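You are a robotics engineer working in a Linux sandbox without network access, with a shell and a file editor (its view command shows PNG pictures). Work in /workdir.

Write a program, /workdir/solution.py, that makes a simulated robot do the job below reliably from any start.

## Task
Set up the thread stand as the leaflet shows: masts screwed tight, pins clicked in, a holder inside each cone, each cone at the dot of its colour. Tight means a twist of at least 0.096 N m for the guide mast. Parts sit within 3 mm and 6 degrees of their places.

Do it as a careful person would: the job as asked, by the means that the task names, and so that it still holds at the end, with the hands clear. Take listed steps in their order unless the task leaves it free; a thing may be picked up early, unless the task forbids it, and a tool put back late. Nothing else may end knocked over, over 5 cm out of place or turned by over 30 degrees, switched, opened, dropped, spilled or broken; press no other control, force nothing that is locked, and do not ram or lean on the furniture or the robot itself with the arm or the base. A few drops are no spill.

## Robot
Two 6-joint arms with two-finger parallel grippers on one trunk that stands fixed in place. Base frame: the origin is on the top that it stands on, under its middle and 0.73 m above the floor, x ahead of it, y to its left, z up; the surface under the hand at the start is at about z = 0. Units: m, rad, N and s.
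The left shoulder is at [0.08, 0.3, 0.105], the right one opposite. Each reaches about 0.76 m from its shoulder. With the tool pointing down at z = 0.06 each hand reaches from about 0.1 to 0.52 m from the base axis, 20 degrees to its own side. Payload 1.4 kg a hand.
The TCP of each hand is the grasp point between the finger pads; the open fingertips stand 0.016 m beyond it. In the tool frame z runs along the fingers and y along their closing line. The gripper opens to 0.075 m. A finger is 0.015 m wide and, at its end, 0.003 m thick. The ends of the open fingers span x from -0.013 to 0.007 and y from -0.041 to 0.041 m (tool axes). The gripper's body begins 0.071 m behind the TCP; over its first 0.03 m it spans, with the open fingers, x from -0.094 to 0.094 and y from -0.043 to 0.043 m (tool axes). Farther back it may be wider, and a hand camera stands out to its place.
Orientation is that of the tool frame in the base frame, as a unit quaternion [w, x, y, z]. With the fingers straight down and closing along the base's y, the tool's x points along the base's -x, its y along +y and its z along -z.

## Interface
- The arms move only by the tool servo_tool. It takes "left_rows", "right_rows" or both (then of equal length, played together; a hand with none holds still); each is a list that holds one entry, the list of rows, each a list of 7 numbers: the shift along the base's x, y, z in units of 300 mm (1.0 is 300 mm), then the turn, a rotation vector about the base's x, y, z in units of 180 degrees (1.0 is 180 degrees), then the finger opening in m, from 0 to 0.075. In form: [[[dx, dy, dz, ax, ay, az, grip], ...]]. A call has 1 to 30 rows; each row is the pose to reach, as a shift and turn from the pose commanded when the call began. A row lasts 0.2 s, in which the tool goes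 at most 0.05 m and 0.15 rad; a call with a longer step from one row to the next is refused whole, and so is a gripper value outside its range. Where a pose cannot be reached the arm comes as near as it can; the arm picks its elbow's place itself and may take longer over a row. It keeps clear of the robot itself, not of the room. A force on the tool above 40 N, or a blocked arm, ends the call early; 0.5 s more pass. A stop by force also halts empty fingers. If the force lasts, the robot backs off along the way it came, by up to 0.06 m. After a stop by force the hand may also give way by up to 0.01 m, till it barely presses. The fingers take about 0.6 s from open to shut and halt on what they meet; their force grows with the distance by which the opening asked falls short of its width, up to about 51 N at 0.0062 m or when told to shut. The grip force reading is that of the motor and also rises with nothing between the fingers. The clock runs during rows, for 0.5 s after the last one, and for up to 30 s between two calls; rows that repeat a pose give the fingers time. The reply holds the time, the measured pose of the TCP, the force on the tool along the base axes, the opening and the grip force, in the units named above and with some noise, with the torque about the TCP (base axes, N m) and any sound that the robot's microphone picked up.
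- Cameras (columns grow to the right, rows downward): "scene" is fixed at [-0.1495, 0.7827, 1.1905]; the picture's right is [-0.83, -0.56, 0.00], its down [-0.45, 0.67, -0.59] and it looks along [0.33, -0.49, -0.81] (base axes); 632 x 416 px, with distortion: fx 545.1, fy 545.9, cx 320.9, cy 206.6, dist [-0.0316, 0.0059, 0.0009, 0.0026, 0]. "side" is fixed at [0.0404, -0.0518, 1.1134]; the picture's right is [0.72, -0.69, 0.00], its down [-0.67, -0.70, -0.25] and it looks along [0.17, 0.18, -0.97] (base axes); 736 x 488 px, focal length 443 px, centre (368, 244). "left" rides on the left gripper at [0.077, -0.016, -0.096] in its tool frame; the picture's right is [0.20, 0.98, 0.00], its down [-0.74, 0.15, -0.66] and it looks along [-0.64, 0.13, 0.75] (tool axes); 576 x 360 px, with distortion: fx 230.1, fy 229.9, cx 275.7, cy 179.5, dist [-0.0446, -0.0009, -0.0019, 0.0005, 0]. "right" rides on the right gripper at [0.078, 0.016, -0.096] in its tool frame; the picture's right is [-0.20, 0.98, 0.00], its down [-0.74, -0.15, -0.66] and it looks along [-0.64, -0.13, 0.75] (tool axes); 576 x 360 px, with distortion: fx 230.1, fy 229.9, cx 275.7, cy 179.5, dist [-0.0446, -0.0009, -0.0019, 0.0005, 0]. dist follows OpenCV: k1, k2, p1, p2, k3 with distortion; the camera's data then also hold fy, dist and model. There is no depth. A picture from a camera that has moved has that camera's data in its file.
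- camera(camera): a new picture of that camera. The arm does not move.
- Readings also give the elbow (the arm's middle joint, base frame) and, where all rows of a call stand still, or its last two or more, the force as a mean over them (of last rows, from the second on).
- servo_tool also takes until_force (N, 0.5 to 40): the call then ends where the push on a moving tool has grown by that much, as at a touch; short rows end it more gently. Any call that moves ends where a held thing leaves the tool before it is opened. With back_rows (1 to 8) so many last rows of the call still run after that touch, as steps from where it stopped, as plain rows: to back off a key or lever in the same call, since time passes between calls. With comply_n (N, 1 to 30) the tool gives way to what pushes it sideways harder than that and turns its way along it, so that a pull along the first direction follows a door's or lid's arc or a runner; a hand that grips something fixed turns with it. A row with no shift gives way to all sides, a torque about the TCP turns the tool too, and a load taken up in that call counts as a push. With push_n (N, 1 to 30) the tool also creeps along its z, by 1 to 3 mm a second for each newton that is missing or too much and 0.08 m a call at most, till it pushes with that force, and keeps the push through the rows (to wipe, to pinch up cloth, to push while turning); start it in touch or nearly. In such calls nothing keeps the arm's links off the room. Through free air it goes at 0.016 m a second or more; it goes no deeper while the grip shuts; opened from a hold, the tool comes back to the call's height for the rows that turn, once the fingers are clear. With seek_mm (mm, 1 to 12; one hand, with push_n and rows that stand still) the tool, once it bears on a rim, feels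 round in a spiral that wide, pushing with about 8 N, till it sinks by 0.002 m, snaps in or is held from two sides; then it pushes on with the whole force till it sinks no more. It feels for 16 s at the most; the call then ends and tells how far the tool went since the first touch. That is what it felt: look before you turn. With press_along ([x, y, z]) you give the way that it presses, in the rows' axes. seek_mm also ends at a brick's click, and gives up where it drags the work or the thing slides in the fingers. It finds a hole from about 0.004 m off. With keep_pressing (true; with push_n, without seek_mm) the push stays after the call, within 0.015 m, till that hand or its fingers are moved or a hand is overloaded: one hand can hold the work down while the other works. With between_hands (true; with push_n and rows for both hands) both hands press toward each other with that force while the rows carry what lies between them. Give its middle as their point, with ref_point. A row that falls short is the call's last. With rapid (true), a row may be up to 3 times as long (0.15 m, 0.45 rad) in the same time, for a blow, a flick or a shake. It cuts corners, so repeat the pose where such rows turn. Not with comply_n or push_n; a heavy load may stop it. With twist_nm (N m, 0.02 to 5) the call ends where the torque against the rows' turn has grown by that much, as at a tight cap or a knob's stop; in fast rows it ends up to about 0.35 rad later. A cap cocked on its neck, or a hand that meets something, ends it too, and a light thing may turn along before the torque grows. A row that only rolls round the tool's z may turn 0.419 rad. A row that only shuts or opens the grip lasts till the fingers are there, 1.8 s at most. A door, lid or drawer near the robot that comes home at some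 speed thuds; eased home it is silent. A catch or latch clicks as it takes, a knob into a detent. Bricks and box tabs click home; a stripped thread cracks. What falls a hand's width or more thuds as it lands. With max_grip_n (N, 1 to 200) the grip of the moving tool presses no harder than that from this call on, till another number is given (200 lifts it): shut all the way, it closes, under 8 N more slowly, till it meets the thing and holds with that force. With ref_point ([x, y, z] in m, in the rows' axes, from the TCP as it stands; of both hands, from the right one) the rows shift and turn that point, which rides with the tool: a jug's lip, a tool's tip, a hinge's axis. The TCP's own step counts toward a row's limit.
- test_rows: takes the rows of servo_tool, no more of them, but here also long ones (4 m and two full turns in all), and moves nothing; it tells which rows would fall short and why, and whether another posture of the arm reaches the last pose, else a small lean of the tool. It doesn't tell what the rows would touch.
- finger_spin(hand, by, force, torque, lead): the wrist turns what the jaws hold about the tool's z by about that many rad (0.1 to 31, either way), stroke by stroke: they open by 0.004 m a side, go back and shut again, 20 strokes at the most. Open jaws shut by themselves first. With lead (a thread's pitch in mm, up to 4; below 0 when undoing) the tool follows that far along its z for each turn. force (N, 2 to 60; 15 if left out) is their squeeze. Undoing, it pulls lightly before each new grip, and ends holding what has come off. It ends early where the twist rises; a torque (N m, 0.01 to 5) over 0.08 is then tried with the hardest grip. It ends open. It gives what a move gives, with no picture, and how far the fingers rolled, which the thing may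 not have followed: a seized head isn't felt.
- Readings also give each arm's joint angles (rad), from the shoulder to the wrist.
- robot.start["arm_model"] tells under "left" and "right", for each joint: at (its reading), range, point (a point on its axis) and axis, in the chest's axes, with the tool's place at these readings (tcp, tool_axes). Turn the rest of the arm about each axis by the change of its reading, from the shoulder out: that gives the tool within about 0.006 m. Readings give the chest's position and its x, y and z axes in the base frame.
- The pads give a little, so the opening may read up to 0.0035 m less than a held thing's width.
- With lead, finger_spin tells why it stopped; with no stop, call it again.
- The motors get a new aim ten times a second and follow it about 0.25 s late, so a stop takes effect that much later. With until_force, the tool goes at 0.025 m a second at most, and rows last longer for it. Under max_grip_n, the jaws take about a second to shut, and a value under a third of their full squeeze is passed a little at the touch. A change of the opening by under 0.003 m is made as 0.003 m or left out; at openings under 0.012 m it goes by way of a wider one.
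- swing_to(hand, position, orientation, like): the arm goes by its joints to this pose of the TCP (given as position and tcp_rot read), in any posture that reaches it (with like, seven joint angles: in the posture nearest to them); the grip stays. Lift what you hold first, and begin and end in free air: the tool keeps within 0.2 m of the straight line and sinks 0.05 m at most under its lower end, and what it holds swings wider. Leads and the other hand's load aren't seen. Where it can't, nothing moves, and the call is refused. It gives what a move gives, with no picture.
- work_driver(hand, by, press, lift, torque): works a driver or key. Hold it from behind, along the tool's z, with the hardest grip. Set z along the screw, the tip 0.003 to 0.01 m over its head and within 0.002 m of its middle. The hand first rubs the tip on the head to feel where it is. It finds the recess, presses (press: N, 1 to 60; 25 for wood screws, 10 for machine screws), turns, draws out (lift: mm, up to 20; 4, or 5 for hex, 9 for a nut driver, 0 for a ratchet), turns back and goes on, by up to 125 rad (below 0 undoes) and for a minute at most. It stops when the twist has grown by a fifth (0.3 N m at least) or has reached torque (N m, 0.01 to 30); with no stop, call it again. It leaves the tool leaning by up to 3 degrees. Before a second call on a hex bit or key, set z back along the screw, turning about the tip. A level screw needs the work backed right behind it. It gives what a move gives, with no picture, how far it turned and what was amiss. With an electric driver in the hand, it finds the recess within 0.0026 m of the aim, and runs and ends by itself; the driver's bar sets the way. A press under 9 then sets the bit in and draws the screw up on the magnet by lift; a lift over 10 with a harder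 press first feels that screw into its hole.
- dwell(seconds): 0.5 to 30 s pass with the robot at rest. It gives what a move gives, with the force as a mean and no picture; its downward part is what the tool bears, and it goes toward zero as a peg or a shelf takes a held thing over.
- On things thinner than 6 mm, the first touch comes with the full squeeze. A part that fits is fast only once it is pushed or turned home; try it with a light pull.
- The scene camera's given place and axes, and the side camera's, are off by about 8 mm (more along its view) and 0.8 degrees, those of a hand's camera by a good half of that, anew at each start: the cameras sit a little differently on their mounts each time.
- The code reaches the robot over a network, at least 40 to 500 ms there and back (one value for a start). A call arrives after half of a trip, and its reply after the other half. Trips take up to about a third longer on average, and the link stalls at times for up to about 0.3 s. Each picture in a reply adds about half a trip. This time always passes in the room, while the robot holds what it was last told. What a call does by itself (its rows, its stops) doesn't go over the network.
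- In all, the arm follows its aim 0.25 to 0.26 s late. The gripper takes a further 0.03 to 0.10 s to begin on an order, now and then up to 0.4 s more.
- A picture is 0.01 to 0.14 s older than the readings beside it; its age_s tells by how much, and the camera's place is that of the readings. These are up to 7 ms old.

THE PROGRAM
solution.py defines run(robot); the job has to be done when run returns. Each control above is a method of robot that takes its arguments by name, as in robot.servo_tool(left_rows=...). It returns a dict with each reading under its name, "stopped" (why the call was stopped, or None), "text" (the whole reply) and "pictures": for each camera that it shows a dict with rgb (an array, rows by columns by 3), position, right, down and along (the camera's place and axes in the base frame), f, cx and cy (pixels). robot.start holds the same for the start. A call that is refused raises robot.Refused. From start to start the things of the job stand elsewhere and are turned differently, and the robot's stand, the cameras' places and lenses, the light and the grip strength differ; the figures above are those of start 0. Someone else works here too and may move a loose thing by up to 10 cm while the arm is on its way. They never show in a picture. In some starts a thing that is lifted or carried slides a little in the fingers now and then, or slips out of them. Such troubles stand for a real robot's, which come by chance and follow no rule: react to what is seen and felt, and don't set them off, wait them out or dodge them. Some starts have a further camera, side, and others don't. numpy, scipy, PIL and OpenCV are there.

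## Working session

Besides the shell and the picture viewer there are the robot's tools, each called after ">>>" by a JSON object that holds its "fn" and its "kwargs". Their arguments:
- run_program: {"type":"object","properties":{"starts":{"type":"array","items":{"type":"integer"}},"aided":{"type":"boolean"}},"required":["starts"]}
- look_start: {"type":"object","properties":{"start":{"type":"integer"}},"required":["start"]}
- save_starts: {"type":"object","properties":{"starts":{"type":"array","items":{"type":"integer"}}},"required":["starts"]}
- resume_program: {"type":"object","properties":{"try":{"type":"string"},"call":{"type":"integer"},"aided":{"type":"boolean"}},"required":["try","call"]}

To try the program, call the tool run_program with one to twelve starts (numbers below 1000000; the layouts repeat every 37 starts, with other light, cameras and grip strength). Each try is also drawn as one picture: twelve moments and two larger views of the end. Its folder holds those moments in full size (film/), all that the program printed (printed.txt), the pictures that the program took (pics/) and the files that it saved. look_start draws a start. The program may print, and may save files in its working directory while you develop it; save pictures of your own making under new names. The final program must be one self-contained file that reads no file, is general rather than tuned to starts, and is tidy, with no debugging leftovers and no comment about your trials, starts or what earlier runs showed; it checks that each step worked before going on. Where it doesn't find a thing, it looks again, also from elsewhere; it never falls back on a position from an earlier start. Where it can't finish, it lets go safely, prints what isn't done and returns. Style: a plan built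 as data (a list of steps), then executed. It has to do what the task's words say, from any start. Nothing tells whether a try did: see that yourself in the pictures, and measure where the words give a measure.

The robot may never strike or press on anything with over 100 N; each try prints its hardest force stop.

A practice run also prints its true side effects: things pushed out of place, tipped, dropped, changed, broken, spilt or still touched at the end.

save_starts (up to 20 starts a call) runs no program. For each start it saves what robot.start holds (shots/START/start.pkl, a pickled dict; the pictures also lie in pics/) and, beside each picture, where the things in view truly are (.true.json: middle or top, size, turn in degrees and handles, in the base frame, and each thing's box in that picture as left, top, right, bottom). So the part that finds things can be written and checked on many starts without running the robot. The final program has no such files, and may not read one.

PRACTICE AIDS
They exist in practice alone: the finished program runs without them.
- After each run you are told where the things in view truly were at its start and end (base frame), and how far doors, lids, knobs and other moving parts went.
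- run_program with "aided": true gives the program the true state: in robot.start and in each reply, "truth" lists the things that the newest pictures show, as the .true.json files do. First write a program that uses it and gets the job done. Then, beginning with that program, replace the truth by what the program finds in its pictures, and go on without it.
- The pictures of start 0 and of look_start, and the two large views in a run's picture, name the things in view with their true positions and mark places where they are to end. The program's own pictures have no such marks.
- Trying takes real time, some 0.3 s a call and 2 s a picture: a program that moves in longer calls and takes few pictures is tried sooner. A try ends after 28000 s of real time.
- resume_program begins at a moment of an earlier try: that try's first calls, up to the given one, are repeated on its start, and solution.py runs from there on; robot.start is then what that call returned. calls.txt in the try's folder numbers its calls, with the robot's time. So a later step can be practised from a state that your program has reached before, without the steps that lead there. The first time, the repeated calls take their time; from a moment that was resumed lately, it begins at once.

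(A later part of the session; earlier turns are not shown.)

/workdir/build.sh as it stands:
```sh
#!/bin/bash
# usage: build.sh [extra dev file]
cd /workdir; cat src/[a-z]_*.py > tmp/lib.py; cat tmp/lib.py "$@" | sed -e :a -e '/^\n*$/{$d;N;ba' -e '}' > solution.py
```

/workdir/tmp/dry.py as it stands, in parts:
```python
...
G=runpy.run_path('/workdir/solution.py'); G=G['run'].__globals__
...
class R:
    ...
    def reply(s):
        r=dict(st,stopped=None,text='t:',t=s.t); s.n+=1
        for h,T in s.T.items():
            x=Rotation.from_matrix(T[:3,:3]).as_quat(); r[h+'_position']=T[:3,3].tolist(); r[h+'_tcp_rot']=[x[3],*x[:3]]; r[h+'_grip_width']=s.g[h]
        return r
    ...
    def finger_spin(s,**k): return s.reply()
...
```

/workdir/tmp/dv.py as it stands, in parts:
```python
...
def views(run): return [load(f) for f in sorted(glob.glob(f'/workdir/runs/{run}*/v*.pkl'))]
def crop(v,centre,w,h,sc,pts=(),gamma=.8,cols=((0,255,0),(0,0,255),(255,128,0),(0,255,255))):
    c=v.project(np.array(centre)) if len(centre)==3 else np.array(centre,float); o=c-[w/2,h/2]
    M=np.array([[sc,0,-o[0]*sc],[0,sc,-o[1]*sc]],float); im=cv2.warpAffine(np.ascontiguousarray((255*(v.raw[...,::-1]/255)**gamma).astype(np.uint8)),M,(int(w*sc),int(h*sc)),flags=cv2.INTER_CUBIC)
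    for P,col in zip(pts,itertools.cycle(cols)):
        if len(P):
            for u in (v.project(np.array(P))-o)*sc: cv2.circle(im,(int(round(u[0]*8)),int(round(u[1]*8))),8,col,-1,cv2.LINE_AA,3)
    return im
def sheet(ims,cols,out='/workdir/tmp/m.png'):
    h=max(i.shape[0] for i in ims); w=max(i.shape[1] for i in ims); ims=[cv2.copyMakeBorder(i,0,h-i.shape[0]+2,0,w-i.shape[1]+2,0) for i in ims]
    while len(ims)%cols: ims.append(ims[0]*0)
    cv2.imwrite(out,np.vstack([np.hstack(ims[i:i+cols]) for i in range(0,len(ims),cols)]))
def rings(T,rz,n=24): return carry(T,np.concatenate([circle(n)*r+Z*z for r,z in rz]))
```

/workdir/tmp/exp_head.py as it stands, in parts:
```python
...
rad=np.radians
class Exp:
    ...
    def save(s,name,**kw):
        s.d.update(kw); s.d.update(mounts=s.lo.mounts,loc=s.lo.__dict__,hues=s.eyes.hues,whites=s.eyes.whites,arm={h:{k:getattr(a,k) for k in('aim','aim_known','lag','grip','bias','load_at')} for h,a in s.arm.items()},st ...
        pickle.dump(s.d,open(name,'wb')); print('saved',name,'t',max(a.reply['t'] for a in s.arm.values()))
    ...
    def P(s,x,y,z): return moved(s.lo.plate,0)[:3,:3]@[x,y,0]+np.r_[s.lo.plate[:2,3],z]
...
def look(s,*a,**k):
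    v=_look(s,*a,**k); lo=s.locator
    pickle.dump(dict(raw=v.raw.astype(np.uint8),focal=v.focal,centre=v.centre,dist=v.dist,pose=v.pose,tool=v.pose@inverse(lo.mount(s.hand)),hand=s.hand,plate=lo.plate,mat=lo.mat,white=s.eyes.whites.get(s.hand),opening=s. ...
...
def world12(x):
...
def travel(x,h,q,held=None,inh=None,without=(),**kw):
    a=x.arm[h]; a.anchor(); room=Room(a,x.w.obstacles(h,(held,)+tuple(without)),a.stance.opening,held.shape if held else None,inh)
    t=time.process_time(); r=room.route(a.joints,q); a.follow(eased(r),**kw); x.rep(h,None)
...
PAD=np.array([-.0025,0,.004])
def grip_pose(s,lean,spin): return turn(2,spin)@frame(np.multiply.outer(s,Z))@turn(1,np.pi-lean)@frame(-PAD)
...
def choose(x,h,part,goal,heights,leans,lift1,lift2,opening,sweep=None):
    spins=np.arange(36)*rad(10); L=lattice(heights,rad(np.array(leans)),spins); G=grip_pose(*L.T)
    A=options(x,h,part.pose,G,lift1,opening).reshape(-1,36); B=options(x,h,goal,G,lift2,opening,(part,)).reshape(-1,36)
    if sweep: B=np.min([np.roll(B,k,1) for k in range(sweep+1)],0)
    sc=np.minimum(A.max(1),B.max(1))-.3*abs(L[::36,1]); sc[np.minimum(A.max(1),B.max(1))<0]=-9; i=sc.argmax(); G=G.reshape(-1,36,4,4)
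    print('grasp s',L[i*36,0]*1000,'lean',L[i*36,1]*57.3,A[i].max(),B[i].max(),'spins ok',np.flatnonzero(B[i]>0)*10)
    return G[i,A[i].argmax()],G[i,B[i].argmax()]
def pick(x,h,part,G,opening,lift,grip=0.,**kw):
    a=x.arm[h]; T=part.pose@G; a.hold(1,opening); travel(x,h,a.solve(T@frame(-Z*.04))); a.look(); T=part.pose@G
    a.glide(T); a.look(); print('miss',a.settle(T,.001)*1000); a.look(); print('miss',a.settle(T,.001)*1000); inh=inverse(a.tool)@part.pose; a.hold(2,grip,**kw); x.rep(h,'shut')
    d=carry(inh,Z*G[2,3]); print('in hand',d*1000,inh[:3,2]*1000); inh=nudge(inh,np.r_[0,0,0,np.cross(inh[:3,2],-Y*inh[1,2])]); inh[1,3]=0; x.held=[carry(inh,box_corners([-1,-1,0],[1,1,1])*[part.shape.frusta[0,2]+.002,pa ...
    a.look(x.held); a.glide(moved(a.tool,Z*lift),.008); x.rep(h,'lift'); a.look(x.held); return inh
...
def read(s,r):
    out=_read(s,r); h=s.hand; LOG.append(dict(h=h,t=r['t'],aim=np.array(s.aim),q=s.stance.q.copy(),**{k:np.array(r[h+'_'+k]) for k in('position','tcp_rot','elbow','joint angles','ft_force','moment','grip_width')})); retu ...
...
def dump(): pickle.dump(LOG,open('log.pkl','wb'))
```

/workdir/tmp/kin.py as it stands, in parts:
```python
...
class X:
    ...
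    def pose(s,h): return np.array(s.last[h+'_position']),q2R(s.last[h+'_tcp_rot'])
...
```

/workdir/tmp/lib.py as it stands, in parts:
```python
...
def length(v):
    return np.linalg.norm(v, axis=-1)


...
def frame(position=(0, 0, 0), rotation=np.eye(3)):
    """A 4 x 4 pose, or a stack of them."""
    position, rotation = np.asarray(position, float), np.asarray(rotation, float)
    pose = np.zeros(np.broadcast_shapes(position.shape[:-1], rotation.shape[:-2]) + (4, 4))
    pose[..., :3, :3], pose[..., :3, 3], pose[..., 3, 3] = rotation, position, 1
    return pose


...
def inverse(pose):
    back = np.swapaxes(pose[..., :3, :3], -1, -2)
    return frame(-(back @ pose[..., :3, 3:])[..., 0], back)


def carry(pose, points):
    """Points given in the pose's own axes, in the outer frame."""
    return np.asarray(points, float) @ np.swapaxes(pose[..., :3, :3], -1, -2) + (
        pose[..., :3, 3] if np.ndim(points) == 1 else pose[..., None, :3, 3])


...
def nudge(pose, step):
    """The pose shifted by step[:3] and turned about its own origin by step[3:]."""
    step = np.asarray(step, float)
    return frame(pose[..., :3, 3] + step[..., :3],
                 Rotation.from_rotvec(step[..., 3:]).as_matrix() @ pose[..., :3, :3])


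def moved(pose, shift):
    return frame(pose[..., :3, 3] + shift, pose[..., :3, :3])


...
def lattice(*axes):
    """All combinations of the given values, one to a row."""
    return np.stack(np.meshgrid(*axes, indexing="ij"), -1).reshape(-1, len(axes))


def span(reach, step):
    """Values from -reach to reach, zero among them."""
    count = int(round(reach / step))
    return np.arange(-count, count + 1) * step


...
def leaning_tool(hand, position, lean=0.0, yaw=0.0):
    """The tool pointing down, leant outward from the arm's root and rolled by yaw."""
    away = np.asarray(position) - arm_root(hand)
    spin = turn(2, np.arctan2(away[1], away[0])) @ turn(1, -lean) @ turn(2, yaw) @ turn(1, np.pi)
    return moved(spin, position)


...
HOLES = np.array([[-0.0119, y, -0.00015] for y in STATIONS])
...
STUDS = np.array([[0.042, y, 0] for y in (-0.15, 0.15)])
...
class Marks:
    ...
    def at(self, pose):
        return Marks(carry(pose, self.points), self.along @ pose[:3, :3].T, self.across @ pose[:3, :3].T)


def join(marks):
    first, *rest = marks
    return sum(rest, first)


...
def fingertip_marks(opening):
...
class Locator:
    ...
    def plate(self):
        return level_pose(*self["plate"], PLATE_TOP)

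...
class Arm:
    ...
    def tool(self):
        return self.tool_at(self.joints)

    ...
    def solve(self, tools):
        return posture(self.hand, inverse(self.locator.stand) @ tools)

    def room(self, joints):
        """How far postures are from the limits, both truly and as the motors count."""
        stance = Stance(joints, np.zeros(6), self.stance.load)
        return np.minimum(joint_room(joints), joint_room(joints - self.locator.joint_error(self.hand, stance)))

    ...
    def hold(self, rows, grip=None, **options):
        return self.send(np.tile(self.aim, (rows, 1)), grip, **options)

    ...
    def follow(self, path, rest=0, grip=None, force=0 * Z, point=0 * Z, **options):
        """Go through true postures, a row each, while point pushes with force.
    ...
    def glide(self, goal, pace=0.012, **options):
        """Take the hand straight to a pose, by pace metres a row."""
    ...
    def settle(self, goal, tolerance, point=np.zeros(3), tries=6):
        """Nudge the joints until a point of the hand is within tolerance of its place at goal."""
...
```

>>> {"fn": "resume_program", "kwargs": {"try": "018_start12", "call": 57}}

```text
start 12: the program ran to its end; ended at 99 s after 15 calls; force stops 0; side effects: cs mast1 is still touched; picture: runs/019_start12/film.png
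truly, at the start (base frame, m): thread stand base middle [0.29, 0.04, 0.025], turned -90.0 degrees; cone holder middle [0.117, -0.201, 0.014], turned -143.0 degrees; thread cone middle [0.396, 0.262, 0.052], turned -15.0 degrees; cone holder middle [0.226, -0.25, 0.023], turned -1.0 degrees; thread cone middle [0.291, 0.422, 0.052], turned 86.0 degrees; cone holder middle [0.133, -0.389, 0.014], turned 141.0 degrees; thread cone middle [0.269, 0.325, 0.052], turned -27.0 degrees; cone holder middle [0.322, -0.217, 0.023], turned -171.0 degrees; thread cone middle [0.417, 0.428, 0.052], turned -114.0 degrees; cone holder middle [0.308, -0.31, 0.023], turned -3.0 degrees; thread cone middle [0.35, 0.355, 0.052], turned -90.0 degrees; thread guide bar middle [0.41, 0.04, 0.021], turned -90.0 degrees; spool pin middle [0.44, -0.185, 0.043], turned -90.0 degrees; spool pin middle [0.44, -0.23, 0.043], turned -90.0 degrees; spool pin middle [0.44, -0.275, 0.043], turned -90.0 degrees; spool pin middle [0.44, -0.32, 0.043], turned -90.0 degrees
truly, at the end (base frame, m): thread stand base middle [0.29, 0.04, 0.025], turned -90.0 degrees; cone holder middle [0.117, -0.201, 0.014], turned -143.0 degrees; thread cone middle [0.396, 0.262, 0.052], turned -15.0 degrees; cone holder middle [0.226, -0.25, 0.023], turned -1.0 degrees; thread cone middle [0.291, 0.422, 0.052], turned 86.0 degrees; cone holder middle [0.133, -0.389, 0.014], turned 141.0 degrees; thread cone middle [0.269, 0.325, 0.052], turned -27.0 degrees; cone holder middle [0.322, -0.217, 0.023], turned -171.0 degrees; thread cone middle [0.417, 0.428, 0.052], turned -114.0 degrees; cone holder middle [0.308, -0.31, 0.023], turned -3.0 degrees; thread cone middle [0.35, 0.355, 0.052], turned -90.0 degrees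; thread guide bar middle [0.41, 0.04, 0.021], turned -90.0 degrees; spool pin middle [0.44, -0.185, 0.043], turned -90.0 degrees; spool pin middle [0.44, -0.23, 0.043], turned -90.0 degrees; spool pin middle [0.44, -0.275, 0.043], turned -90.0 degrees; spool pin middle [0.44, -0.32, 0.043], turned -90.0 degrees
mat shift [ 0.2 -0.1  0. ]
push2 [-0.   0.5  3.8] [ 0.1 -0.1] 0 [3.8, 3.0, 6.0] [-0.29, 0.21, -0.07] None ["right joints allow a turn about the tool's z of: [2.967, -1.396]"]
push4 [0.4 0.4 3.4] [-0.3 -0.1] 0 [5.2, 3.4, 8.4] [-0.24, 0.59, -0.01] None ["right joints allow a turn about the tool's z of: [2.967, -1.396]"]
push6 [0.3 0.3 3.1] [-0.3 -0.1] 0 [-1.7, -1.6, 11.5] [-0.2, 0.4, 0.01] None ["right joints allow a turn about the tool's z of: [2.967, -1.396]"]
turn [0.5 0.4 4.2] [-0.1 -0. ] -14 [6.1, 0.7, 5.8] [0.16, 0.09, 0.1] None ["right joints allow a turn about the tool's z of: [2.618, -1.745]"]
turn [0.3 0.2 3.8] [-0.1 -0.1] -29 [3.5, 0.9, 5.6] [-0.1, 0.0, 0.07] None ["right joints allow a turn about the tool's z of: [2.269, -1.92]"]
turn [-1.1 -1.3  3.6] [0.2 0.3] -44 [-3.5, -5.4, 0.3] [0.35, -0.31, 0.07] None ["right joints allow a turn about the tool's z of: [1.92, -2.269]"]
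turn [-0.9 -1.   3.5] [0.  0.4] -59 [-2.9, -4.1, -0.1] [0.09, -0.04, 0.09] None ["right joints allow a turn about the tool's z of: [1.571, -2.618]"]
turn [-1.1 -1.5  3.7] [0.2 0.4] -74 [-2.6, -4.6, 0.8] [-0.04, 0.07, 0.09] None ["right joints allow a turn about the tool's z of: [1.222, -2.967]"]
turn [-0.7 -1.2  3.6] [0.3 0.4] -89 [-3.5, -4.4, 1.0] [0.02, -0.14, 0.08] None ["right joints allow a turn about the tool's z of: [1.047, -3.142]"]
turn [-0.3 -0.9  3.9] [0.1 0.4] -104 [-2.2, -4.1, 0.8] [0.06, 0.07, 0.08] None ["right joints allow a turn about the tool's z of: [0.698, -3.491]"]
pull [ 0.5 -0.3  4.6] [-0.2 -0. ] -105 [-2.8, -5.0, -6.5] [0.02, 0.21, 0.04] None ["right joints allow a turn about the tool's z of: [0.698, -3.491]"]
rest [1.7 1.3 4.7] [-0.4 -0.2] -105 [2.3, 1.0, 7.0] [0.4, 0.08, -0.06] None ["right joints allow a turn about the tool's z of: [0.698, -3.491]"]
saved /workdir/tmp/s_mast3.pkl t 98.6
```

```bash
cd /workdir && tail -1 runs/019_start12/calls.txt
cat >> tmp/exp_head.py <<'EOF'
def words(r): return [l for l in r['text'].split('\n') if l and not l.startswith(('t:','left_','right_','chest')) and 'joints allow' not in l]
EOF
cat > tmp/e10.py <<'EOF'
def run(robot):
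    x=Exp(robot,'/workdir/tmp/s_mast3.pkl'); world12(x); h='right'; a=x.arm[h]; m=x.masts[0]
    goal=lambda: x.lo.plate@frame(STUDS[0]); m.pose=goal()@frame(Z*.004)
    a.hold(2,.04); a.look(); a.glide(a.tool@frame(-Z*.01)); a.look(); print('plate',x.lo['plate']*1000)
    sp=np.arange(36)*rad(10); G=grip_pose(.095+0*sp,0*sp,sp); ok=a.room(a.solve(m.pose@G))>.03; print(np.flatnonzero(ok)*10)
    i=int(np.median(np.flatnonzero(ok))); T=m.pose@G[i]@frame(PAD*[1,0,0]); a.glide(T); a.look(); a.settle(T,.001); a.look(); x.save('/workdir/tmp/s_spin.pkl')
    for k in range(5):
        r=robot.finger_spin(hand=h,by=6.28,lead=1.25,torque=.15); a.aim_known=False; a.read(r); print(r['t'],r['stopped'],words(r),r[h+'_moment'],carry(inverse(goal()),a.tool[:3,3])*1000); a.look(); print('plate',x.lo['plate']*1000)
EOF
./build.sh tmp/exp_head.py tmp/e10.py; python3 tmp/dry.py /workdir/tmp/s_mast3.pkl | cut -c1-150 | head -4
```

```text
72 98.8 s camera
mat shift [ 0.1 -0.2  0. ]
plate [289.2  35.8  17.8]
[  0  10  20  30  40  50  60  70  80  90 100 110 120 130 140 150 280 290 300 310 320 330 340 350]
10.9 None [] [0.01, -0.02, 0.03] [ -0.4  -0.3 103.4]
```

```bash
cd /workdir && sed -i 's/i=int(np.median(np.flatnonzero(ok)))/i=3/' tmp/e10.py && ./build.sh tmp/exp_head.py tmp/e10.py
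```

```text
(no output)
```

>>> {"fn": "resume_program", "kwargs": {"try": "019_start12", "call": 72}}

```text
start 12: the program ran to its end; ended at 326 s after 20 calls; force stops 0; side effects: cs mast1 is still touched; picture: runs/020_start12/film.png
truly, at the start (base frame, m): thread stand base middle [0.29, 0.04, 0.025], turned -90.0 degrees; cone holder middle [0.117, -0.201, 0.014], turned -143.0 degrees; thread cone middle [0.396, 0.262, 0.052], turned -15.0 degrees; cone holder middle [0.226, -0.25, 0.023], turned -1.0 degrees; thread cone middle [0.291, 0.422, 0.052], turned 86.0 degrees; cone holder middle [0.133, -0.389, 0.014], turned 141.0 degrees; thread cone middle [0.269, 0.325, 0.052], turned -27.0 degrees; cone holder middle [0.322, -0.217, 0.023], turned -171.0 degrees; thread cone middle [0.417, 0.428, 0.052], turned -114.0 degrees; cone holder middle [0.308, -0.31, 0.023], turned -3.0 degrees; thread cone middle [0.35, 0.355, 0.052], turned -90.0 degrees; thread guide bar middle [0.41, 0.04, 0.021], turned -90.0 degrees; spool pin middle [0.44, -0.185, 0.043], turned -90.0 degrees; spool pin middle [0.44, -0.23, 0.043], turned -90.0 degrees; spool pin middle [0.44, -0.275, 0.043], turned -90.0 degrees; spool pin middle [0.44, -0.32, 0.043], turned -90.0 degrees
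truly, at the end (base frame, m): thread stand base middle [0.29, 0.04, 0.025], turned -90.0 degrees; cone holder middle [0.117, -0.201, 0.014], turned -143.0 degrees; thread cone middle [0.396, 0.262, 0.052], turned -15.0 degrees; cone holder middle [0.226, -0.25, 0.023], turned -1.0 degrees; thread cone middle [0.291, 0.422, 0.052], turned 86.0 degrees; cone holder middle [0.133, -0.389, 0.014], turned 141.0 degrees; thread cone middle [0.269, 0.325, 0.052], turned -27.0 degrees; cone holder middle [0.322, -0.217, 0.023], turned -171.0 degrees; thread cone middle [0.417, 0.428, 0.052], turned -114.0 degrees; cone holder middle [0.308, -0.31, 0.023], turned -3.0 degrees; thread cone middle [0.35, 0.355, 0.052], turned -90.0 degrees; thread guide bar middle [0.41, 0.04, 0.021], turned -90.0 degrees; spool pin middle [0.44, -0.185, 0.043], turned -90.0 degrees; spool pin middle [0.44, -0.23, 0.043], turned -90.0 degrees; spool pin middle [0.44, -0.275, 0.043], turned -90.0 degrees; spool pin middle [0.44, -0.32, 0.043], turned -90.0 degrees
mat shift [ 0.1 -0.2  0. ]
plate [289.3  35.9  18.3]
[  0  10  20  30  40  50  60  70  80  90 100 110 120 130 140 150 280 290 300 310 320 330 340 350]
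saved /workdir/tmp/s_spin.pkl t 109.0
174.5 None ['fingers rolled: 2.304', 'strokes: 4'] [0.03, 0.04, 0.05] [ 8.1  3.9 89.1]
plate [289.3  35.9  18.5]
240.6 None ['fingers rolled: 0.035', 'strokes: 2'] [-0.08, 0.06, 0.03] [ 5.1 -0.3 89. ]
plate [289.4  35.8  18.8]
270.4 the arm has no room for the strokes ['fingers rolled: 0.052', 'strokes: 3', 'stopped: the arm has no room for the strokes'] [-0.11, 0.01, 0.01] [ 0.7  2.4 90.9]
plate [289.4  35.8  18.6]
302.0 the arm has no room for the strokes ['fingers rolled: 0.052', 'strokes: 3', 'stopped: the arm has no room for the strokes'] [-0.03, -0.18, 0.0] [ 0.1  5.9 90.7]
plate [289.2  35.8  18. ]
325.7 the arm has no room for the strokes ['fingers rolled: 0.052', 'strokes: 3', 'stopped: the arm has no room for the strokes'] [-0.06, -0.06, 0.04] [ 1.4  5.4 90. ]
plate [289.3  35.9  18.2]
```

```bash
cd /workdir && grep -n -m1 -B2 finger_spin runs/020_start12/calls.txt
cat > tmp/e10.py <<'EOF'
def run(robot):
    x=Exp(robot,'/workdir/tmp/s_spin.pkl'); world12(x); h='right'; a=x.arm[h]
    goal=lambda: x.lo.plate@frame(STUDS[0]); z=.099
    T=lambda sp: goal()@grip_pose(z+0*sp,0*sp,rad(sp))
    a.follow(a.solve(T(np.linspace(30,120,16))),grip=.03)
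    for n in range(9):
        a.hold(2,0.); z0=a.tool[2,3]; out=[]; p=inverse(goal())@a.tool; z=p[2,3]-.004
        for k in range(6):
            r=a.follow(a.solve(T(np.linspace(120-30*k,90-30*k,6)[1:])),force=-Z*1.5); p=inverse(goal())@a.tool@frame(PAD)
            out.append(f"{r[h+'_moment'][2]:.2f}"); w=words(r)
            if w or r['stopped']: out.append(str(w))
        print(n,' '.join(out),'dz',round((a.tool[2,3]-z0)*1000,1),p[:3,3]*1000,r[h+'_ft_force'],r[h+'_grip_width']); z=.098
        a.glide(a.tool); a.hold(2,.03); a.follow(a.solve(T(np.linspace(-60,120,25)))); a.look(); print('   plate',x.lo['plate']*1000)
    dump()
EOF
./build.sh tmp/exp_head.py tmp/e10.py; python3 tmp/dry.py /workdir/tmp/s_spin.pkl | cut -c1-150 | head -4
```

```text
81-81 109.0 s servo_tool
82-82 109.2 s camera
83:83 174.5 s finger_spin
mat shift [ 0.1 -0.1  0. ]
0 0.03 0.03 0.03 0.03 0.03 0.03 dz 0.2 [ -3.   -2.4 102.4] [-1.0, 0.3, 0.1] 0.0
   plate [289.2  35.9  18.6]
1 0.03 0.03 0.03 0.03 0.03 0.03 dz 0.2 [ -3.6  -2.5 101.6] [-1.0, 0.3, 0.1] 0.0
```

>>> {"fn": "resume_program", "kwargs": {"try": "020_start12", "call": 82}}

```text
start 12: the program ran to its end; ended at 301 s after 100 calls; force stops 0; side effects: none; picture: runs/021_start12/film.png
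truly, at the start (base frame, m): thread stand base middle [0.29, 0.04, 0.025], turned -90.0 degrees; cone holder middle [0.117, -0.201, 0.014], turned -143.0 degrees; thread cone middle [0.396, 0.262, 0.052], turned -15.0 degrees; cone holder middle [0.226, -0.25, 0.023], turned -1.0 degrees; thread cone middle [0.291, 0.422, 0.052], turned 86.0 degrees; cone holder middle [0.133, -0.389, 0.014], turned 141.0 degrees; thread cone middle [0.269, 0.325, 0.052], turned -27.0 degrees; cone holder middle [0.322, -0.217, 0.023], turned -171.0 degrees; thread cone middle [0.417, 0.428, 0.052], turned -114.0 degrees; cone holder middle [0.308, -0.31, 0.023], turned -3.0 degrees; thread cone middle [0.35, 0.355, 0.052], turned -90.0 degrees; thread guide bar middle [0.41, 0.04, 0.021], turned -90.0 degrees; spool pin middle [0.44, -0.185, 0.043], turned -90.0 degrees; spool pin middle [0.44, -0.23, 0.043], turned -90.0 degrees; spool pin middle [0.44, -0.275, 0.043], turned -90.0 degrees; spool pin middle [0.44, -0.32, 0.043], turned -90.0 degrees
truly, at the end (base frame, m): thread stand base middle [0.29, 0.04, 0.025], turned -90.0 degrees; cone holder middle [0.117, -0.201, 0.014], turned -143.0 degrees; thread cone middle [0.396, 0.262, 0.052], turned -15.0 degrees; cone holder middle [0.226, -0.25, 0.023], turned -1.0 degrees; thread cone middle [0.291, 0.422, 0.052], turned 86.0 degrees; cone holder middle [0.133, -0.389, 0.014], turned 141.0 degrees; thread cone middle [0.269, 0.325, 0.052], turned -27.0 degrees; cone holder middle [0.322, -0.217, 0.023], turned -171.0 degrees; thread cone middle [0.417, 0.428, 0.052], turned -114.0 degrees; cone holder middle [0.308, -0.31, 0.023], turned -3.0 degrees; thread cone middle [0.35, 0.355, 0.052], turned -90.0 degrees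; thread guide bar middle [0.41, 0.04, 0.021], turned -90.0 degrees; spool pin middle [0.44, -0.185, 0.043], turned -90.0 degrees; spool pin middle [0.44, -0.23, 0.043], turned -90.0 degrees; spool pin middle [0.44, -0.275, 0.043], turned -90.0 degrees; spool pin middle [0.44, -0.32, 0.043], turned -90.0 degrees
mat shift [ 0.1 -0.1  0. ]
0 0.08 0.05 0.06 0.08 0.06 0.04 dz -0.9 [ 0.9 -0.3 93.7] [2.9, 2.2, 4.1] 0.0148
   plate [289.2  35.9  18.5]
1 0.06 0.07 0.06 0.07 0.06 0.07 dz -1.2 [ 0.6  0.  92.5] [4.1, 2.7, 3.9] 0.0148
   plate [289.3  35.9  18.5]
2 0.04 0.08 0.08 0.04 0.05 0.06 dz -1.1 [ 0.6 -0.1 93.9] [4.7, 2.2, 3.7] 0.0148
   plate [289.3  35.9  18.7]
3 0.10 0.08 0.08 0.04 0.10 0.07 dz -1.2 [ 0.8 -0.  95.8] [3.7, 2.1, 2.5] 0.0148
   plate [289.3  36.   18.6]
4 0.05 0.11 0.06 0.08 0.05 0.07 dz -1.1 [ 1.1 -1.  93.5] [4.1, 3.1, 3.1] 0.0148
   plate [289.3  36.1  18.4]
5 0.08 0.07 0.04 0.09 0.10 0.13 dz -1.0 [ 0.7 -0.4 95.2] [3.4, 3.0, 4.8] 0.0148
   plate [289.3  36.1  18.4]
6 0.09 0.05 0.07 0.03 0.09 0.06 dz -1.0 [ 1.  -1.  95.9] [4.8, 2.4, 3.1] 0.0148
   plate [289.3  36.2  18.3]
7 0.06 0.12 0.26 0.37 0.30 0.28 dz -1.3 [ 0.7 -1.5 95.8] [5.5, 2.7, 4.3] 0.0148
   plate [289.3  36.2  18.1]
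8 0.33 0.25 0.28 0.33 0.26 0.25 dz -1.2 [ 1.4 -1.6 94.9] [5.3, 2.1, 3.1] 0.0148
   plate [289.3  36.2  18.3]
```

```bash
cd /workdir
cat >> tmp/exp_head.py <<'EOF'
def peck(x,h,inh,goal,mouth,capture=.0011,most=30,depth=.005):
    a=x.arm[h]; f=inh[:3,3]; P=lambda: inverse(goal())@a.tool@inh; T=lambda o,z: goal()@frame(np.r_[o,z])@inverse(inh)
    grid=lattice(span(.005,.00025),span(.005,.00025)); odds=(1+(length(grid)/.0012)**2)**-2.5; bias=np.zeros(3)
    a.glide(T([0,0],mouth+.005),.004); bias-=P()[:3,3]-[0,0,mouth+.005]; print(' hover',P()[:3,3]*1000); a.look(x.held)
    for k in range(most):
        o=grid[cv2.GaussianBlur(odds.reshape(41,41),(0,0),3).argmax()]
        a.glide(T(o+bias[:2],mouth+.010+bias[2]),.008); a.glide(T(o+bias[:2],mouth-depth+bias[2]),.004); p=P()
        print(' peck',k,o*1000,p[:3,3]*1000,p[:2,2]*57.3,a.reply[h+'_ft_force'][2],words(a.reply))
        if p[2,3]<mouth-.0025: return True
        bias[:2]-=.5*(p[:2,3]-o); odds*=1-.9/(1+(length(grid-p[:2,3])/capture)**6)
def prep(x,h,inh,goal,tag):
    a=x.arm[h]; p=inverse(goal())@a.tool@inh; r=a.reply; print(tag,p[:3,3]*1000,p[:2,2]*57.3,r[h+'_ft_force'],r['stopped'],words(r)); return p
EOF
cat > tmp/e11.py <<'EOF'
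def run(robot):
    x=Exp(robot,'/workdir/tmp/s_cal2.pkl'); world12(x); h='right'; a=x.arm[h]
    for k,j in ((0,2),(1,1),(2,0)):
        m=x.pins[k]; goal=lambda: x.lo.plate@frame(HOLES[j]*[1,1,0])
        G1,G2=choose(x,h,m,goal(),[.05],range(-40,41,5),.025,.02,.03)
        inh=pick(x,h,m,G1,.03,.025)@G1@inverse(G2); a.stance.load=.025; a.load_at=inh[:3,3]/2
        travel(x,h,a.solve(goal()@frame(Z*.018)@inverse(inh)),m,inh); a.look(x.held)
        if not peck(x,h,inh,goal,0): break
        for F in (3,6,10,14,18,22,26,30,34):
            p=inverse(goal())@a.tool@inh; T=goal()@frame(np.r_[p[:2,3],p[2,3]-.002])@inverse(inh)
            r=a.follow(a.solve(np.array([T,T])),force=-Z*F,point=inh[:3,3]); prep(x,h,inh,goal,F)
            if 'click' in r['text']: break
        a.look(x.held); a.follow(a.solve(np.array([T,T]))); p=prep(x,h,inh,goal,'relax'); a.hold(2,.03); a.stance.load=0; a.glide(a.tool@frame(-Z*.04)); a.look(); print('plate',x.lo['plate']*1000)
        m.pose=goal()@frame(Z*p[2,3])
    x.save('/workdir/tmp/s_pins.pkl')
EOF
./build.sh tmp/exp_head.py tmp/e11.py; python3 tmp/dry.py /workdir/tmp/s_cal2.pkl | cut -c1-150 | grep -v "^[0-9]"; sed -n 30,34p runs/015_start12/calls.txt
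```

```text
mat shift [0.1 0.2 0. ]
grasp s 50.0 lean 10.000736613927508 0.33 0.33 spins ok [  0  10  20  30  40  50  60  70  80  90 100 110 120 130 140 150 320 330 340 350]
miss 0.7633498535675592
miss 0.7633498535675592
shut t 7.1 p [ 439.5 -185.9   62.8] F [-1.0, 0.3, 0.1] M [0.01, -0.02, 0.03] g 0.0 0.0 None []
in hand [-3.6 -0.4  0.9] [-166.1    9.4 -986.1]
lift t 8.6 p [ 439.4 -185.9   97.2] F [-1.0, 0.3, 0.1] M [0.01, -0.02, 0.03] g 0.0 0.0 None []
 hover [ 3.5 -2.3  6.2]
 peck 0 [0. 0.] [ 0.   0.  -5.2] [-0.4  0.4] 0.1 []
relax [-120.  -166.8 -203.8] [-0.9 -2.1] [-1.0, 0.3, 0.1] None []
plate [289.2  36.1  18.7]
grasp s 50.0 lean 5.000368306963754 0.3275631626639676 0.3282353825514805 spins ok [  0  10  20  30  40  50  60  70  80  90 100 110 120 130 140 150 16
30 48.5 s camera
31 50.4 s servo_tool
32 53.5 s servo_tool
33 54.7 s servo_tool
34 60.2 s servo_toolTraceback (most recent call last):
  File "/workdir/tmp/dry.py", line 27, in <module>
    t=time.time(); r=R(); G['run'](r); print('calls',r.n,'t',r.t,'cpu',time.time()-t)
                          ~~~~~~~~^^^
  File "/workdir/solution.py", line 1285, in run
    inh=pick(x,h,m,G1,.03,.025)@G1@inverse(G2); a.stance.load=.025; a.load_at=inh[:3,3]/2
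        ~~~~^^^^^^^^^^^^^^^^^^^
  File "/workdir/solution.py", line 1233, in pick
    a=x.arm[h]; T=part.pose@G; a.hold(1,opening); travel(x,h,a.solve(T@frame(-Z*.04))); a.look(); T=part.pose@G
                                                  ~~~~~~^^^^^^^^^^^^^^^^^^^^^^^^^^^^^^
  File "/workdir/solution.py", line 1210, in travel
    t=time.process_time(); r=room.route(a.joints,q); a.follow(eased(r),**kw); x.rep(h,None)
                             ~~~~~~~~~~^^^^^^^^^^^^
  File "/workdir/solution.py", line 935, in route
    raise Trouble(f"the {self.arm.hand} arm finds no free way")
<run_path>.Trouble: the right arm finds no free way
```

>>> {"fn": "resume_program", "kwargs": {"try": "015_start12", "call": 32}}

```text
start 12: the program ran to its end; ended at 236 s after 152 calls; force stops 0; side effects: none; picture: runs/022_start12/film.png
truly, at the start (base frame, m): thread stand base middle [0.29, 0.04, 0.025], turned -90.0 degrees; cone holder middle [0.117, -0.201, 0.014], turned -143.0 degrees; thread cone middle [0.396, 0.262, 0.052], turned -15.0 degrees; cone holder middle [0.226, -0.25, 0.023], turned -1.0 degrees; thread cone middle [0.291, 0.422, 0.052], turned 86.0 degrees; cone holder middle [0.133, -0.389, 0.014], turned 141.0 degrees; thread cone middle [0.269, 0.325, 0.052], turned -27.0 degrees; cone holder middle [0.322, -0.217, 0.023], turned -171.0 degrees; thread cone middle [0.417, 0.428, 0.052], turned -114.0 degrees; cone holder middle [0.308, -0.31, 0.023], turned -3.0 degrees; thread cone middle [0.35, 0.355, 0.052], turned -90.0 degrees; thread guide bar middle [0.41, 0.04, 0.021], turned -90.0 degrees; spool pin middle [0.44, -0.185, 0.043], turned -90.0 degrees; spool pin middle [0.44, -0.23, 0.043], turned -90.0 degrees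; spool pin middle [0.44, -0.275, 0.043], turned -90.0 degrees; spool pin middle [0.44, -0.32, 0.043], turned -90.0 degrees
truly, at the end (base frame, m): thread stand base middle [0.29, 0.04, 0.025], turned -90.0 degrees; cone holder middle [0.117, -0.201, 0.014], turned -143.0 degrees; thread cone middle [0.396, 0.262, 0.052], turned -15.0 degrees; cone holder middle [0.226, -0.25, 0.023], turned -1.0 degrees; thread cone middle [0.291, 0.422, 0.052], turned 86.0 degrees; cone holder middle [0.133, -0.389, 0.014], turned 141.0 degrees; thread cone middle [0.269, 0.325, 0.052], turned -27.0 degrees; cone holder middle [0.322, -0.217, 0.023], turned -171.0 degrees; thread cone middle [0.417, 0.428, 0.052], turned -114.0 degrees; cone holder middle [0.308, -0.31, 0.023], turned -3.0 degrees; thread cone middle [0.35, 0.355, 0.052], turned -90.0 degrees; thread guide bar middle [0.41, 0.04, 0.021], turned -90.0 degrees; spool pin middle [0.278, 0.04, 0.049], turned -61.0 degrees; spool pin middle [0.278, -0.028, 0.049], turned -51.0 degrees; spool pin middle [0.277, -0.096, 0.049], turned 94.0 degrees; spool pin middle [0.44, -0.32, 0.043], turned -90.0 degrees
[-0.1 -0.2] [2.6, 2.4, 6.4] None []
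10 [ -0.2   1.  -13.3] [-0.2  0.2] [0.9, -1.4, 12.7] None ['heard: snap']
14 [ -0.4   0.9 -13.9] [-0.3  0.1] [0.6, 2.7, 20.7] None []
18 [ -1.    1.1 -14.5] [-0.2  0.2] [-0.3, 0.7, 23.7] None []
22 [ -2.6  -0.2 -16.1] [-0.   0.4] [0.7, 0.8, 27.2] None []
26 [ -2.4  -0.3 -16.9] [-0.7 -0.3] [1.1, 0.0, 26.2] None []
30 [ -3.1  -2.  -20.3] [0.3 0.8] [-2.3, -2.2, 27.6] None []
34 [ -2.7  -1.9 -28.6] [-0.4 -0.1] [0.7, 3.1, 30.2] None []
relax [  0.6  -0.1 -20.2] [-1. -1.] [-0.7, -1.1, -6.5] None []
plate [289.7  36.   18.3]
grasp s 50.0 lean -5.000368306963754 0.33 0.33 spins ok [  0  10  20  30  40  50  60  70  80  90 100 110 120 130 140 150 160 280 290 300 310 320 330 340 350]
miss 1.68842374242208
miss 2.064416633130181
shut t 165.4 p [ 446.6 -279.    64. ] F [3.4, 0.6, 0.0] M [0.04, 0.07, 0.0] g 0.0068 51.0 None []
in hand [-2.5  1.7  0.2] [  81.6  -35.6 -996. ]
lift t 167.2 p [ 444.9 -279.8   86.9] F [0.1, 0.4, -2.9] M [0.03, -0.1, -0.02] g 0.0068 50.9 None []
 hover [-0.4 -0.9  2.1]
 peck 0 [0. 0.] [-2.7  0.5 -0.5] [ 0.5 -0.2] 6.6 []
 peck 1 [0. 0.] [ 0.7 -0.3 -0.1] [0.3 0.2] 8.3 []
 peck 2 [-0.5  0.2] [ 0.2 -0.7 -0.4] [0.2 0.4] 6.5 []
 peck 3 [-0.5  0.5] [-1.1  1.  -0.1] [0.4 0.2] 6.5 []
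 peck 4 [0.2 0.8] [-0.2  0.9 -0.2] [0.3 0. ] 7.7 []
 peck 5 [-1.  -0.8] [-0.7 -1.3 -0.4] [0.1 0.2] 7.8 []
 peck 6 [1.2 0.8] [-1.3  0.4 -0.5] [0.5 0.3] 6.0 []
 peck 7 [1.2 0.8] [ 0.9  0.7 -0.7] [0.6 0.3] 6.6 []
 peck 8 [ 1.8 -1. ] [ 3.8 -1.1 -0.5] [0.3 0.2] 5.5 []
 peck 9 [ 1.5 -1.2] [ 2.2 -0.4 -0.5] [0.4 0.1] 8.3 []
 peck 10 [ 0.8 -2. ] [ 1.  -1.2 -0.5] [0.2 0. ] 6.9 []
 peck 11 [0.8 2. ] [-0.3  1.2 -0.5] [0.4 0.4] 7.2 []
 peck 12 [1.2 2. ] [ 3.   2.7 -0.3] [0.3 0.1] 6.8 []
 peck 13 [-1.8 -1.2] [-0.3 -2.8 -0.2] [0.2 0.3] 6.6 []
 peck 14 [1.  2.3] [-0.3  3.4 -3.1] [0.1 0.2] 2.5 []
3 [-0.3  2.6 -5.8] [-0.   0.1] [3.3, 0.4, 4.7] None []
6 [-0.4  1.9 -8.5] [-0.2 -0. ] [1.9, 2.0, 7.8] None []
10 [ -0.6   1.8 -13.6] [-0.2  0.2] [0.2, 0.2, 12.7] None ['heard: snap']
14 [ -0.6   1.2 -13.8] [-0.1  0.1] [-1.3, -0.7, 18.6] None []
18 [ -1.9   0.4 -15.3] [0.1 0.2] [0.0, -0.4, 21.8] None []
22 [ -4.   -0.4 -19.2] [0.4 0.3] [-0.1, 0.0, 25.0] None []
26 [ -3.7  -1.1 -19.4] [-0.5 -0.3] [1.7, 0.6, 26.9] None []
30 [ -5.   -2.  -20.1] [0.6 0.6] [-2.4, -0.2, 28.1] None []
34 [ -6.4  -3.2 -28.4] [0.2 0.3] [2.2, 1.1, 29.2] None []
relax [ -2.2   1.  -20.9] [-0.9 -1.2] [-1.9, 0.6, -9.3] None []
plate [289.6  35.9  18.4]
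saved /workdir/tmp/s_pins.pkl t 236.1
```

```bash
cd /workdir/tmp && head -42 ../runs/022_start12/printed.txt | cut -c1-130 | grep -v "^[123][0-9] \|^grasp"; cat > t8.py <<'EOF'
from dv import *
V=views('022'); print(len(V))
ims=[]
for k,j in ((0,2),(1,1),(2,0)):
    v0=V[9*k+2]; P0=v0.mat@frame([.09,-.225-.045*k,0]); inh=inverse(v0.tool)@P0; print(inh[:3,3]*1000,inh[:3,2]*1000)
    inh=nudge(inh,np.r_[0,0,0,np.cross(inh[:3,2],-Y*inh[1,2])]); inh[1,3]=0
    for i in (2,3,4,6):
        v=V[9*k+i]; T=P0 if i<4 else v.tool@inh; S=v.plate@frame(HOLES[j])
        ims.append(crop(v,carry(T,[0,0,.03]),76,96,4.4,[rings(T,[(.004,0),(.004,.02),(.004,.04),(.004,.06)],8),rings(S,[(.004,0)],8),fingertip_marks(v.opening).at(v.tool).points[::2]]))
sheet(ims,4)
EOF
python3 t8.py
```

```text
mat shift [0.1 0.2 0. ]
miss 0.5331492590368739
miss 0.6776999551393328
shut t 68.0 p [ 440.1 -186.7   63.6] F [-9.0, -1.4, -0.3] M [-0.01, -0.05, -0.07] g 0.0068 50.8 None []
in hand [-2.7  0.4  1.1] [-166.     1.7 -986.1]
lift t 69.9 p [ 441.9 -185.7   89. ] F [-1.0, -0.3, -2.7] M [0.02, -0.03, 0.0] g 0.0065 51.0 None []
 hover [-1.1 -0.2  5.6]
 peck 0 [0. 0.] [ 0.9  0.1 -4.6] [0.1 0.2] 2.9 []
3 [ 0.8  0.1 -7.4] [0.  0.1] [2.3, 4.9, 4.8] None []
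6 [ 0.4 -0.2 -8.8] [0.1 0.1] [2.5, 4.7, 6.7] None []
relax [  0.6  -0.3 -25.7] [-0.6 -0.9] [-3.7, -5.4, -8.3] None []
plate [289.5  36.2  18.6]
miss 1.1230583749001788
miss 0.6907903381524041
shut t 109.5 p [ 440.9 -232.2   62.4] F [-4.6, -0.5, 0.6] M [-0.01, -0.02, 0.02] g 0.0065 50.6 None []
in hand [-3.4  0.2 -0.2] [ -93.5    7.3 -995.6]
lift t 111.4 p [ 441.3 -232.1   85.1] F [0.4, -0.6, -2.4] M [-0.06, -0.05, 0.04] g 0.0065 50.9 None []
 hover [ 1.1 -0.6  4.4]
 peck 0 [0. 0.] [-1.8 -0.4 -0.4] [-0.2 -0.2] 4.5 []
 peck 1 [0. 0.] [-1.1  0.7 -0.2] [ 0.2 -0.1] 8.6 []
 peck 2 [0.2 0. ] [-0.8 -3.  -0.6] [0.2 0.5] 4.4 []
 peck 3 [0.2 0. ] [ 0.3  1.2 -3.5] [0.2 0.1] 4.0 []
3 [ 0.3  0.7 -7. ] [0.1 0.1] [5.0, 3.8, 4.6] None []
6 [-0.1  0.8 -8.5] [-0.1 -0.2] [2.6, 2.4, 6.4] None []
relax [  0.6  -0.1 -20.2] [-1. -1.] [-0.7, -1.1, -6.5] None []
plate [289.7  36.   18.3]
27
[ 4.  -0.1 53.1] [-166.2    2.6 -986.1]
[ 2.1 -0.2 55.5] [-101.4    8.7 -994.8]
[-7.3  2.6 54. ] [  85.   -30.8 -995.9]
```

View /workdir/tmp/m.png

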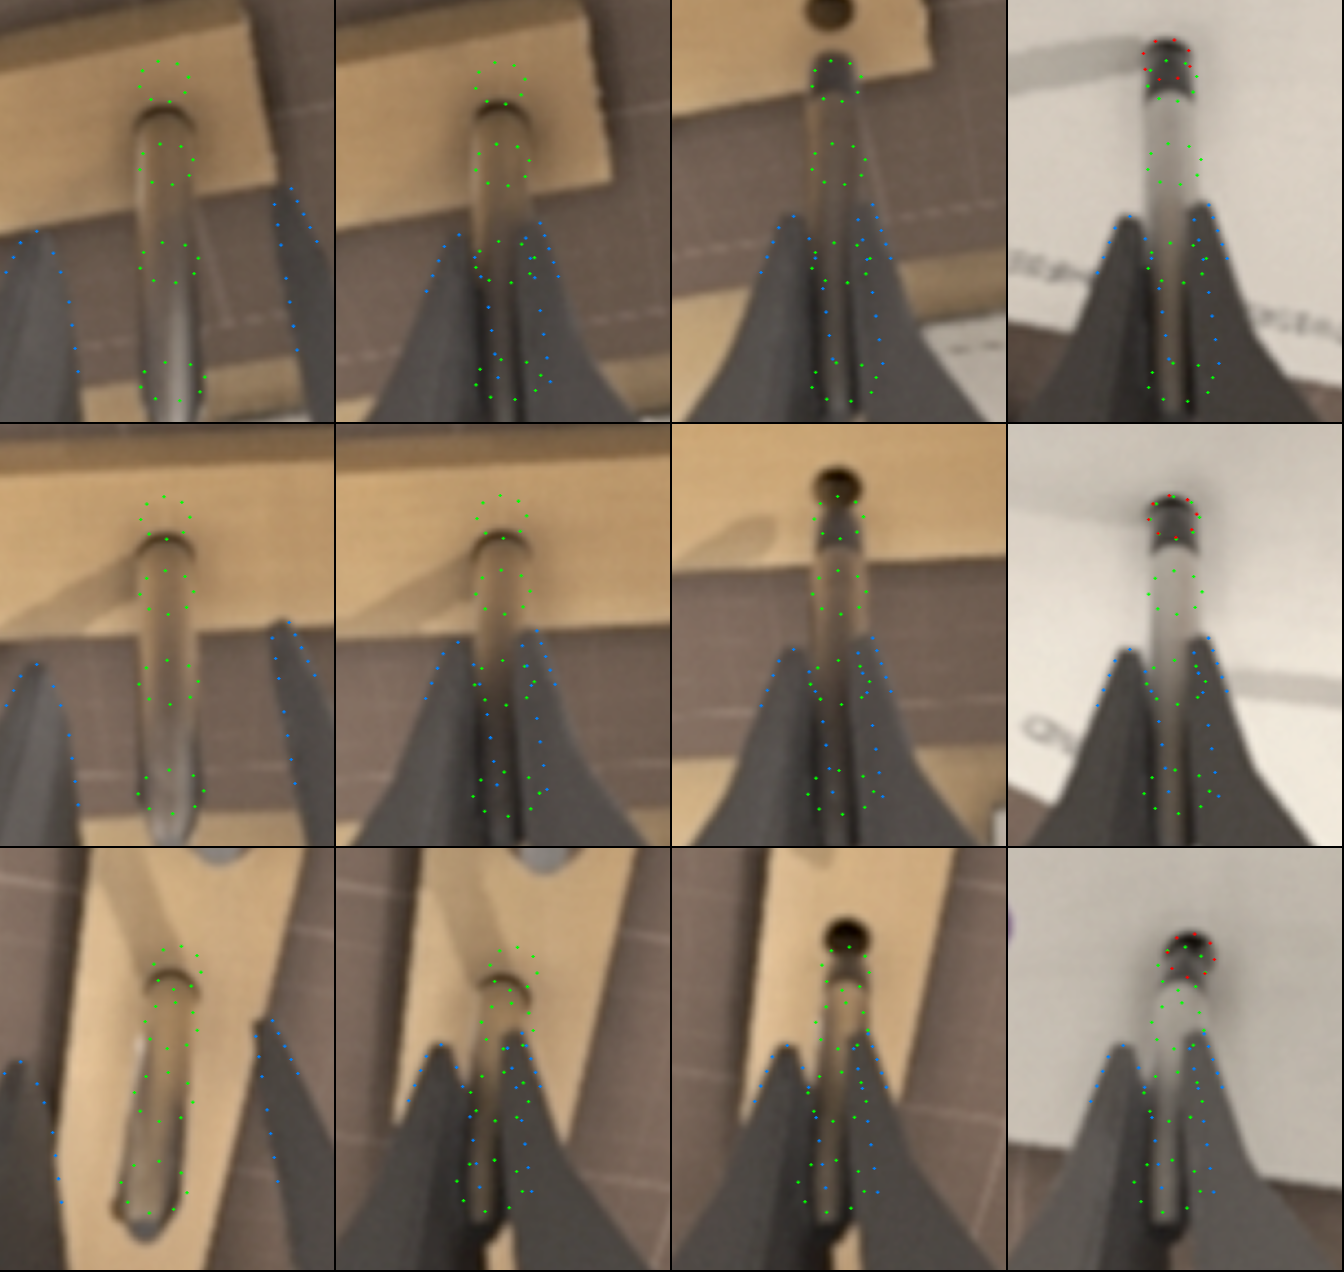

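```bash
cd /workdir && tail -1 runs/022_start12/calls.txt
sed -i 's/def peck(x,h,inh,goal,mouth,capture=.0011,most=30,depth=.005):/def peck(x,h,inh,goal,mouth,capture=.0011,most=30,depth=.005,sunk=.0025):/; s/if p\[2,3\]<mouth-.0025: return True/if p[2,3]<mouth-sunk: return True/' tmp/exp_head.py
cat > tmp/e12.py <<'EOF'
def run(robot):
    x=Exp(robot,'/workdir/tmp/s_pins.pkl'); world12(x)
    for k,j in ((0,2),(1,1),(2,0)): x.pins[k].pose=x.lo.plate@frame(HOLES[j]*[1,1,0]-Z*.012)
    for h,m,j,s,op,g,pin in (('right',x.holders[3],2,.017,.045,20,0),('right',x.holders[4],1,.017,.045,20,1),('left',x.cones[0],2,.06,.062,20,0)):
        a=x.arm[h]; goal=lambda: x.lo.plate@frame(HOLES[j]*[1,1,0])
        G1,G2=choose(x,h,m,goal(),[s],range(-40,41,5),.03,.07,op)
        inh=pick(x,h,m,G1,op,.03,max_grip_n=g)@G1@inverse(G2); a.stance.load=m.shape.mass; a.load_at=inh[:3,3]/2
        travel(x,h,a.solve(goal()@frame(Z*.072)@inverse(inh)),m,inh); a.look(x.held)
        if not peck(x,h,inh,goal,.056,capture=.002,depth=.008,sunk=.005): break
        for z in (.03,.012,.006,.002,-.002,-.005):
            a.glide(goal()@frame(Z*z)@inverse(inh),.006); p=prep(x,h,inh,goal,z)
        a.look(x.held); a.glide(a.tool); a.hold(2,op); a.stance.load=0; a.glide(a.tool@frame(-Z*.03)); a.glide(moved(a.tool,Z*.03)); a.look(); print('plate',x.lo['plate']*1000)
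        m.pose=goal()
        if j==1: travel(x,'right',a.solve(leaning_tool('right',np.array([.3,-.33,.2]),.35)))
    x.save('/workdir/tmp/s_cone.pkl')
EOF
./build.sh tmp/exp_head.py tmp/e12.py; python3 tmp/dry.py /workdir/tmp/s_pins.pkl | cut -c1-150 | grep  "^grasp\|Error\|Trouble"
```

```text
184 236.3 s camera
grasp s 17.0 lean 10.000736613927508 0.2896268877387047 0.2896268877387047 spins ok [  0  10  20  30  40  50  60  70  80  90 100 110 120 130 140 150 1
grasp s 17.0 lean 5.000368306963754 0.29345864683389666 0.2856134265219821 spins ok [  0  10  20  30  40  70  80  90 100 110 140 150 160 320 330 340 3
grasp s 60.0 lean 15.00110492089126 0.33 0.33 spins ok [  0  10  20  30 230 240 250 260 270 280 290 300 310 320 330 340 350]
```

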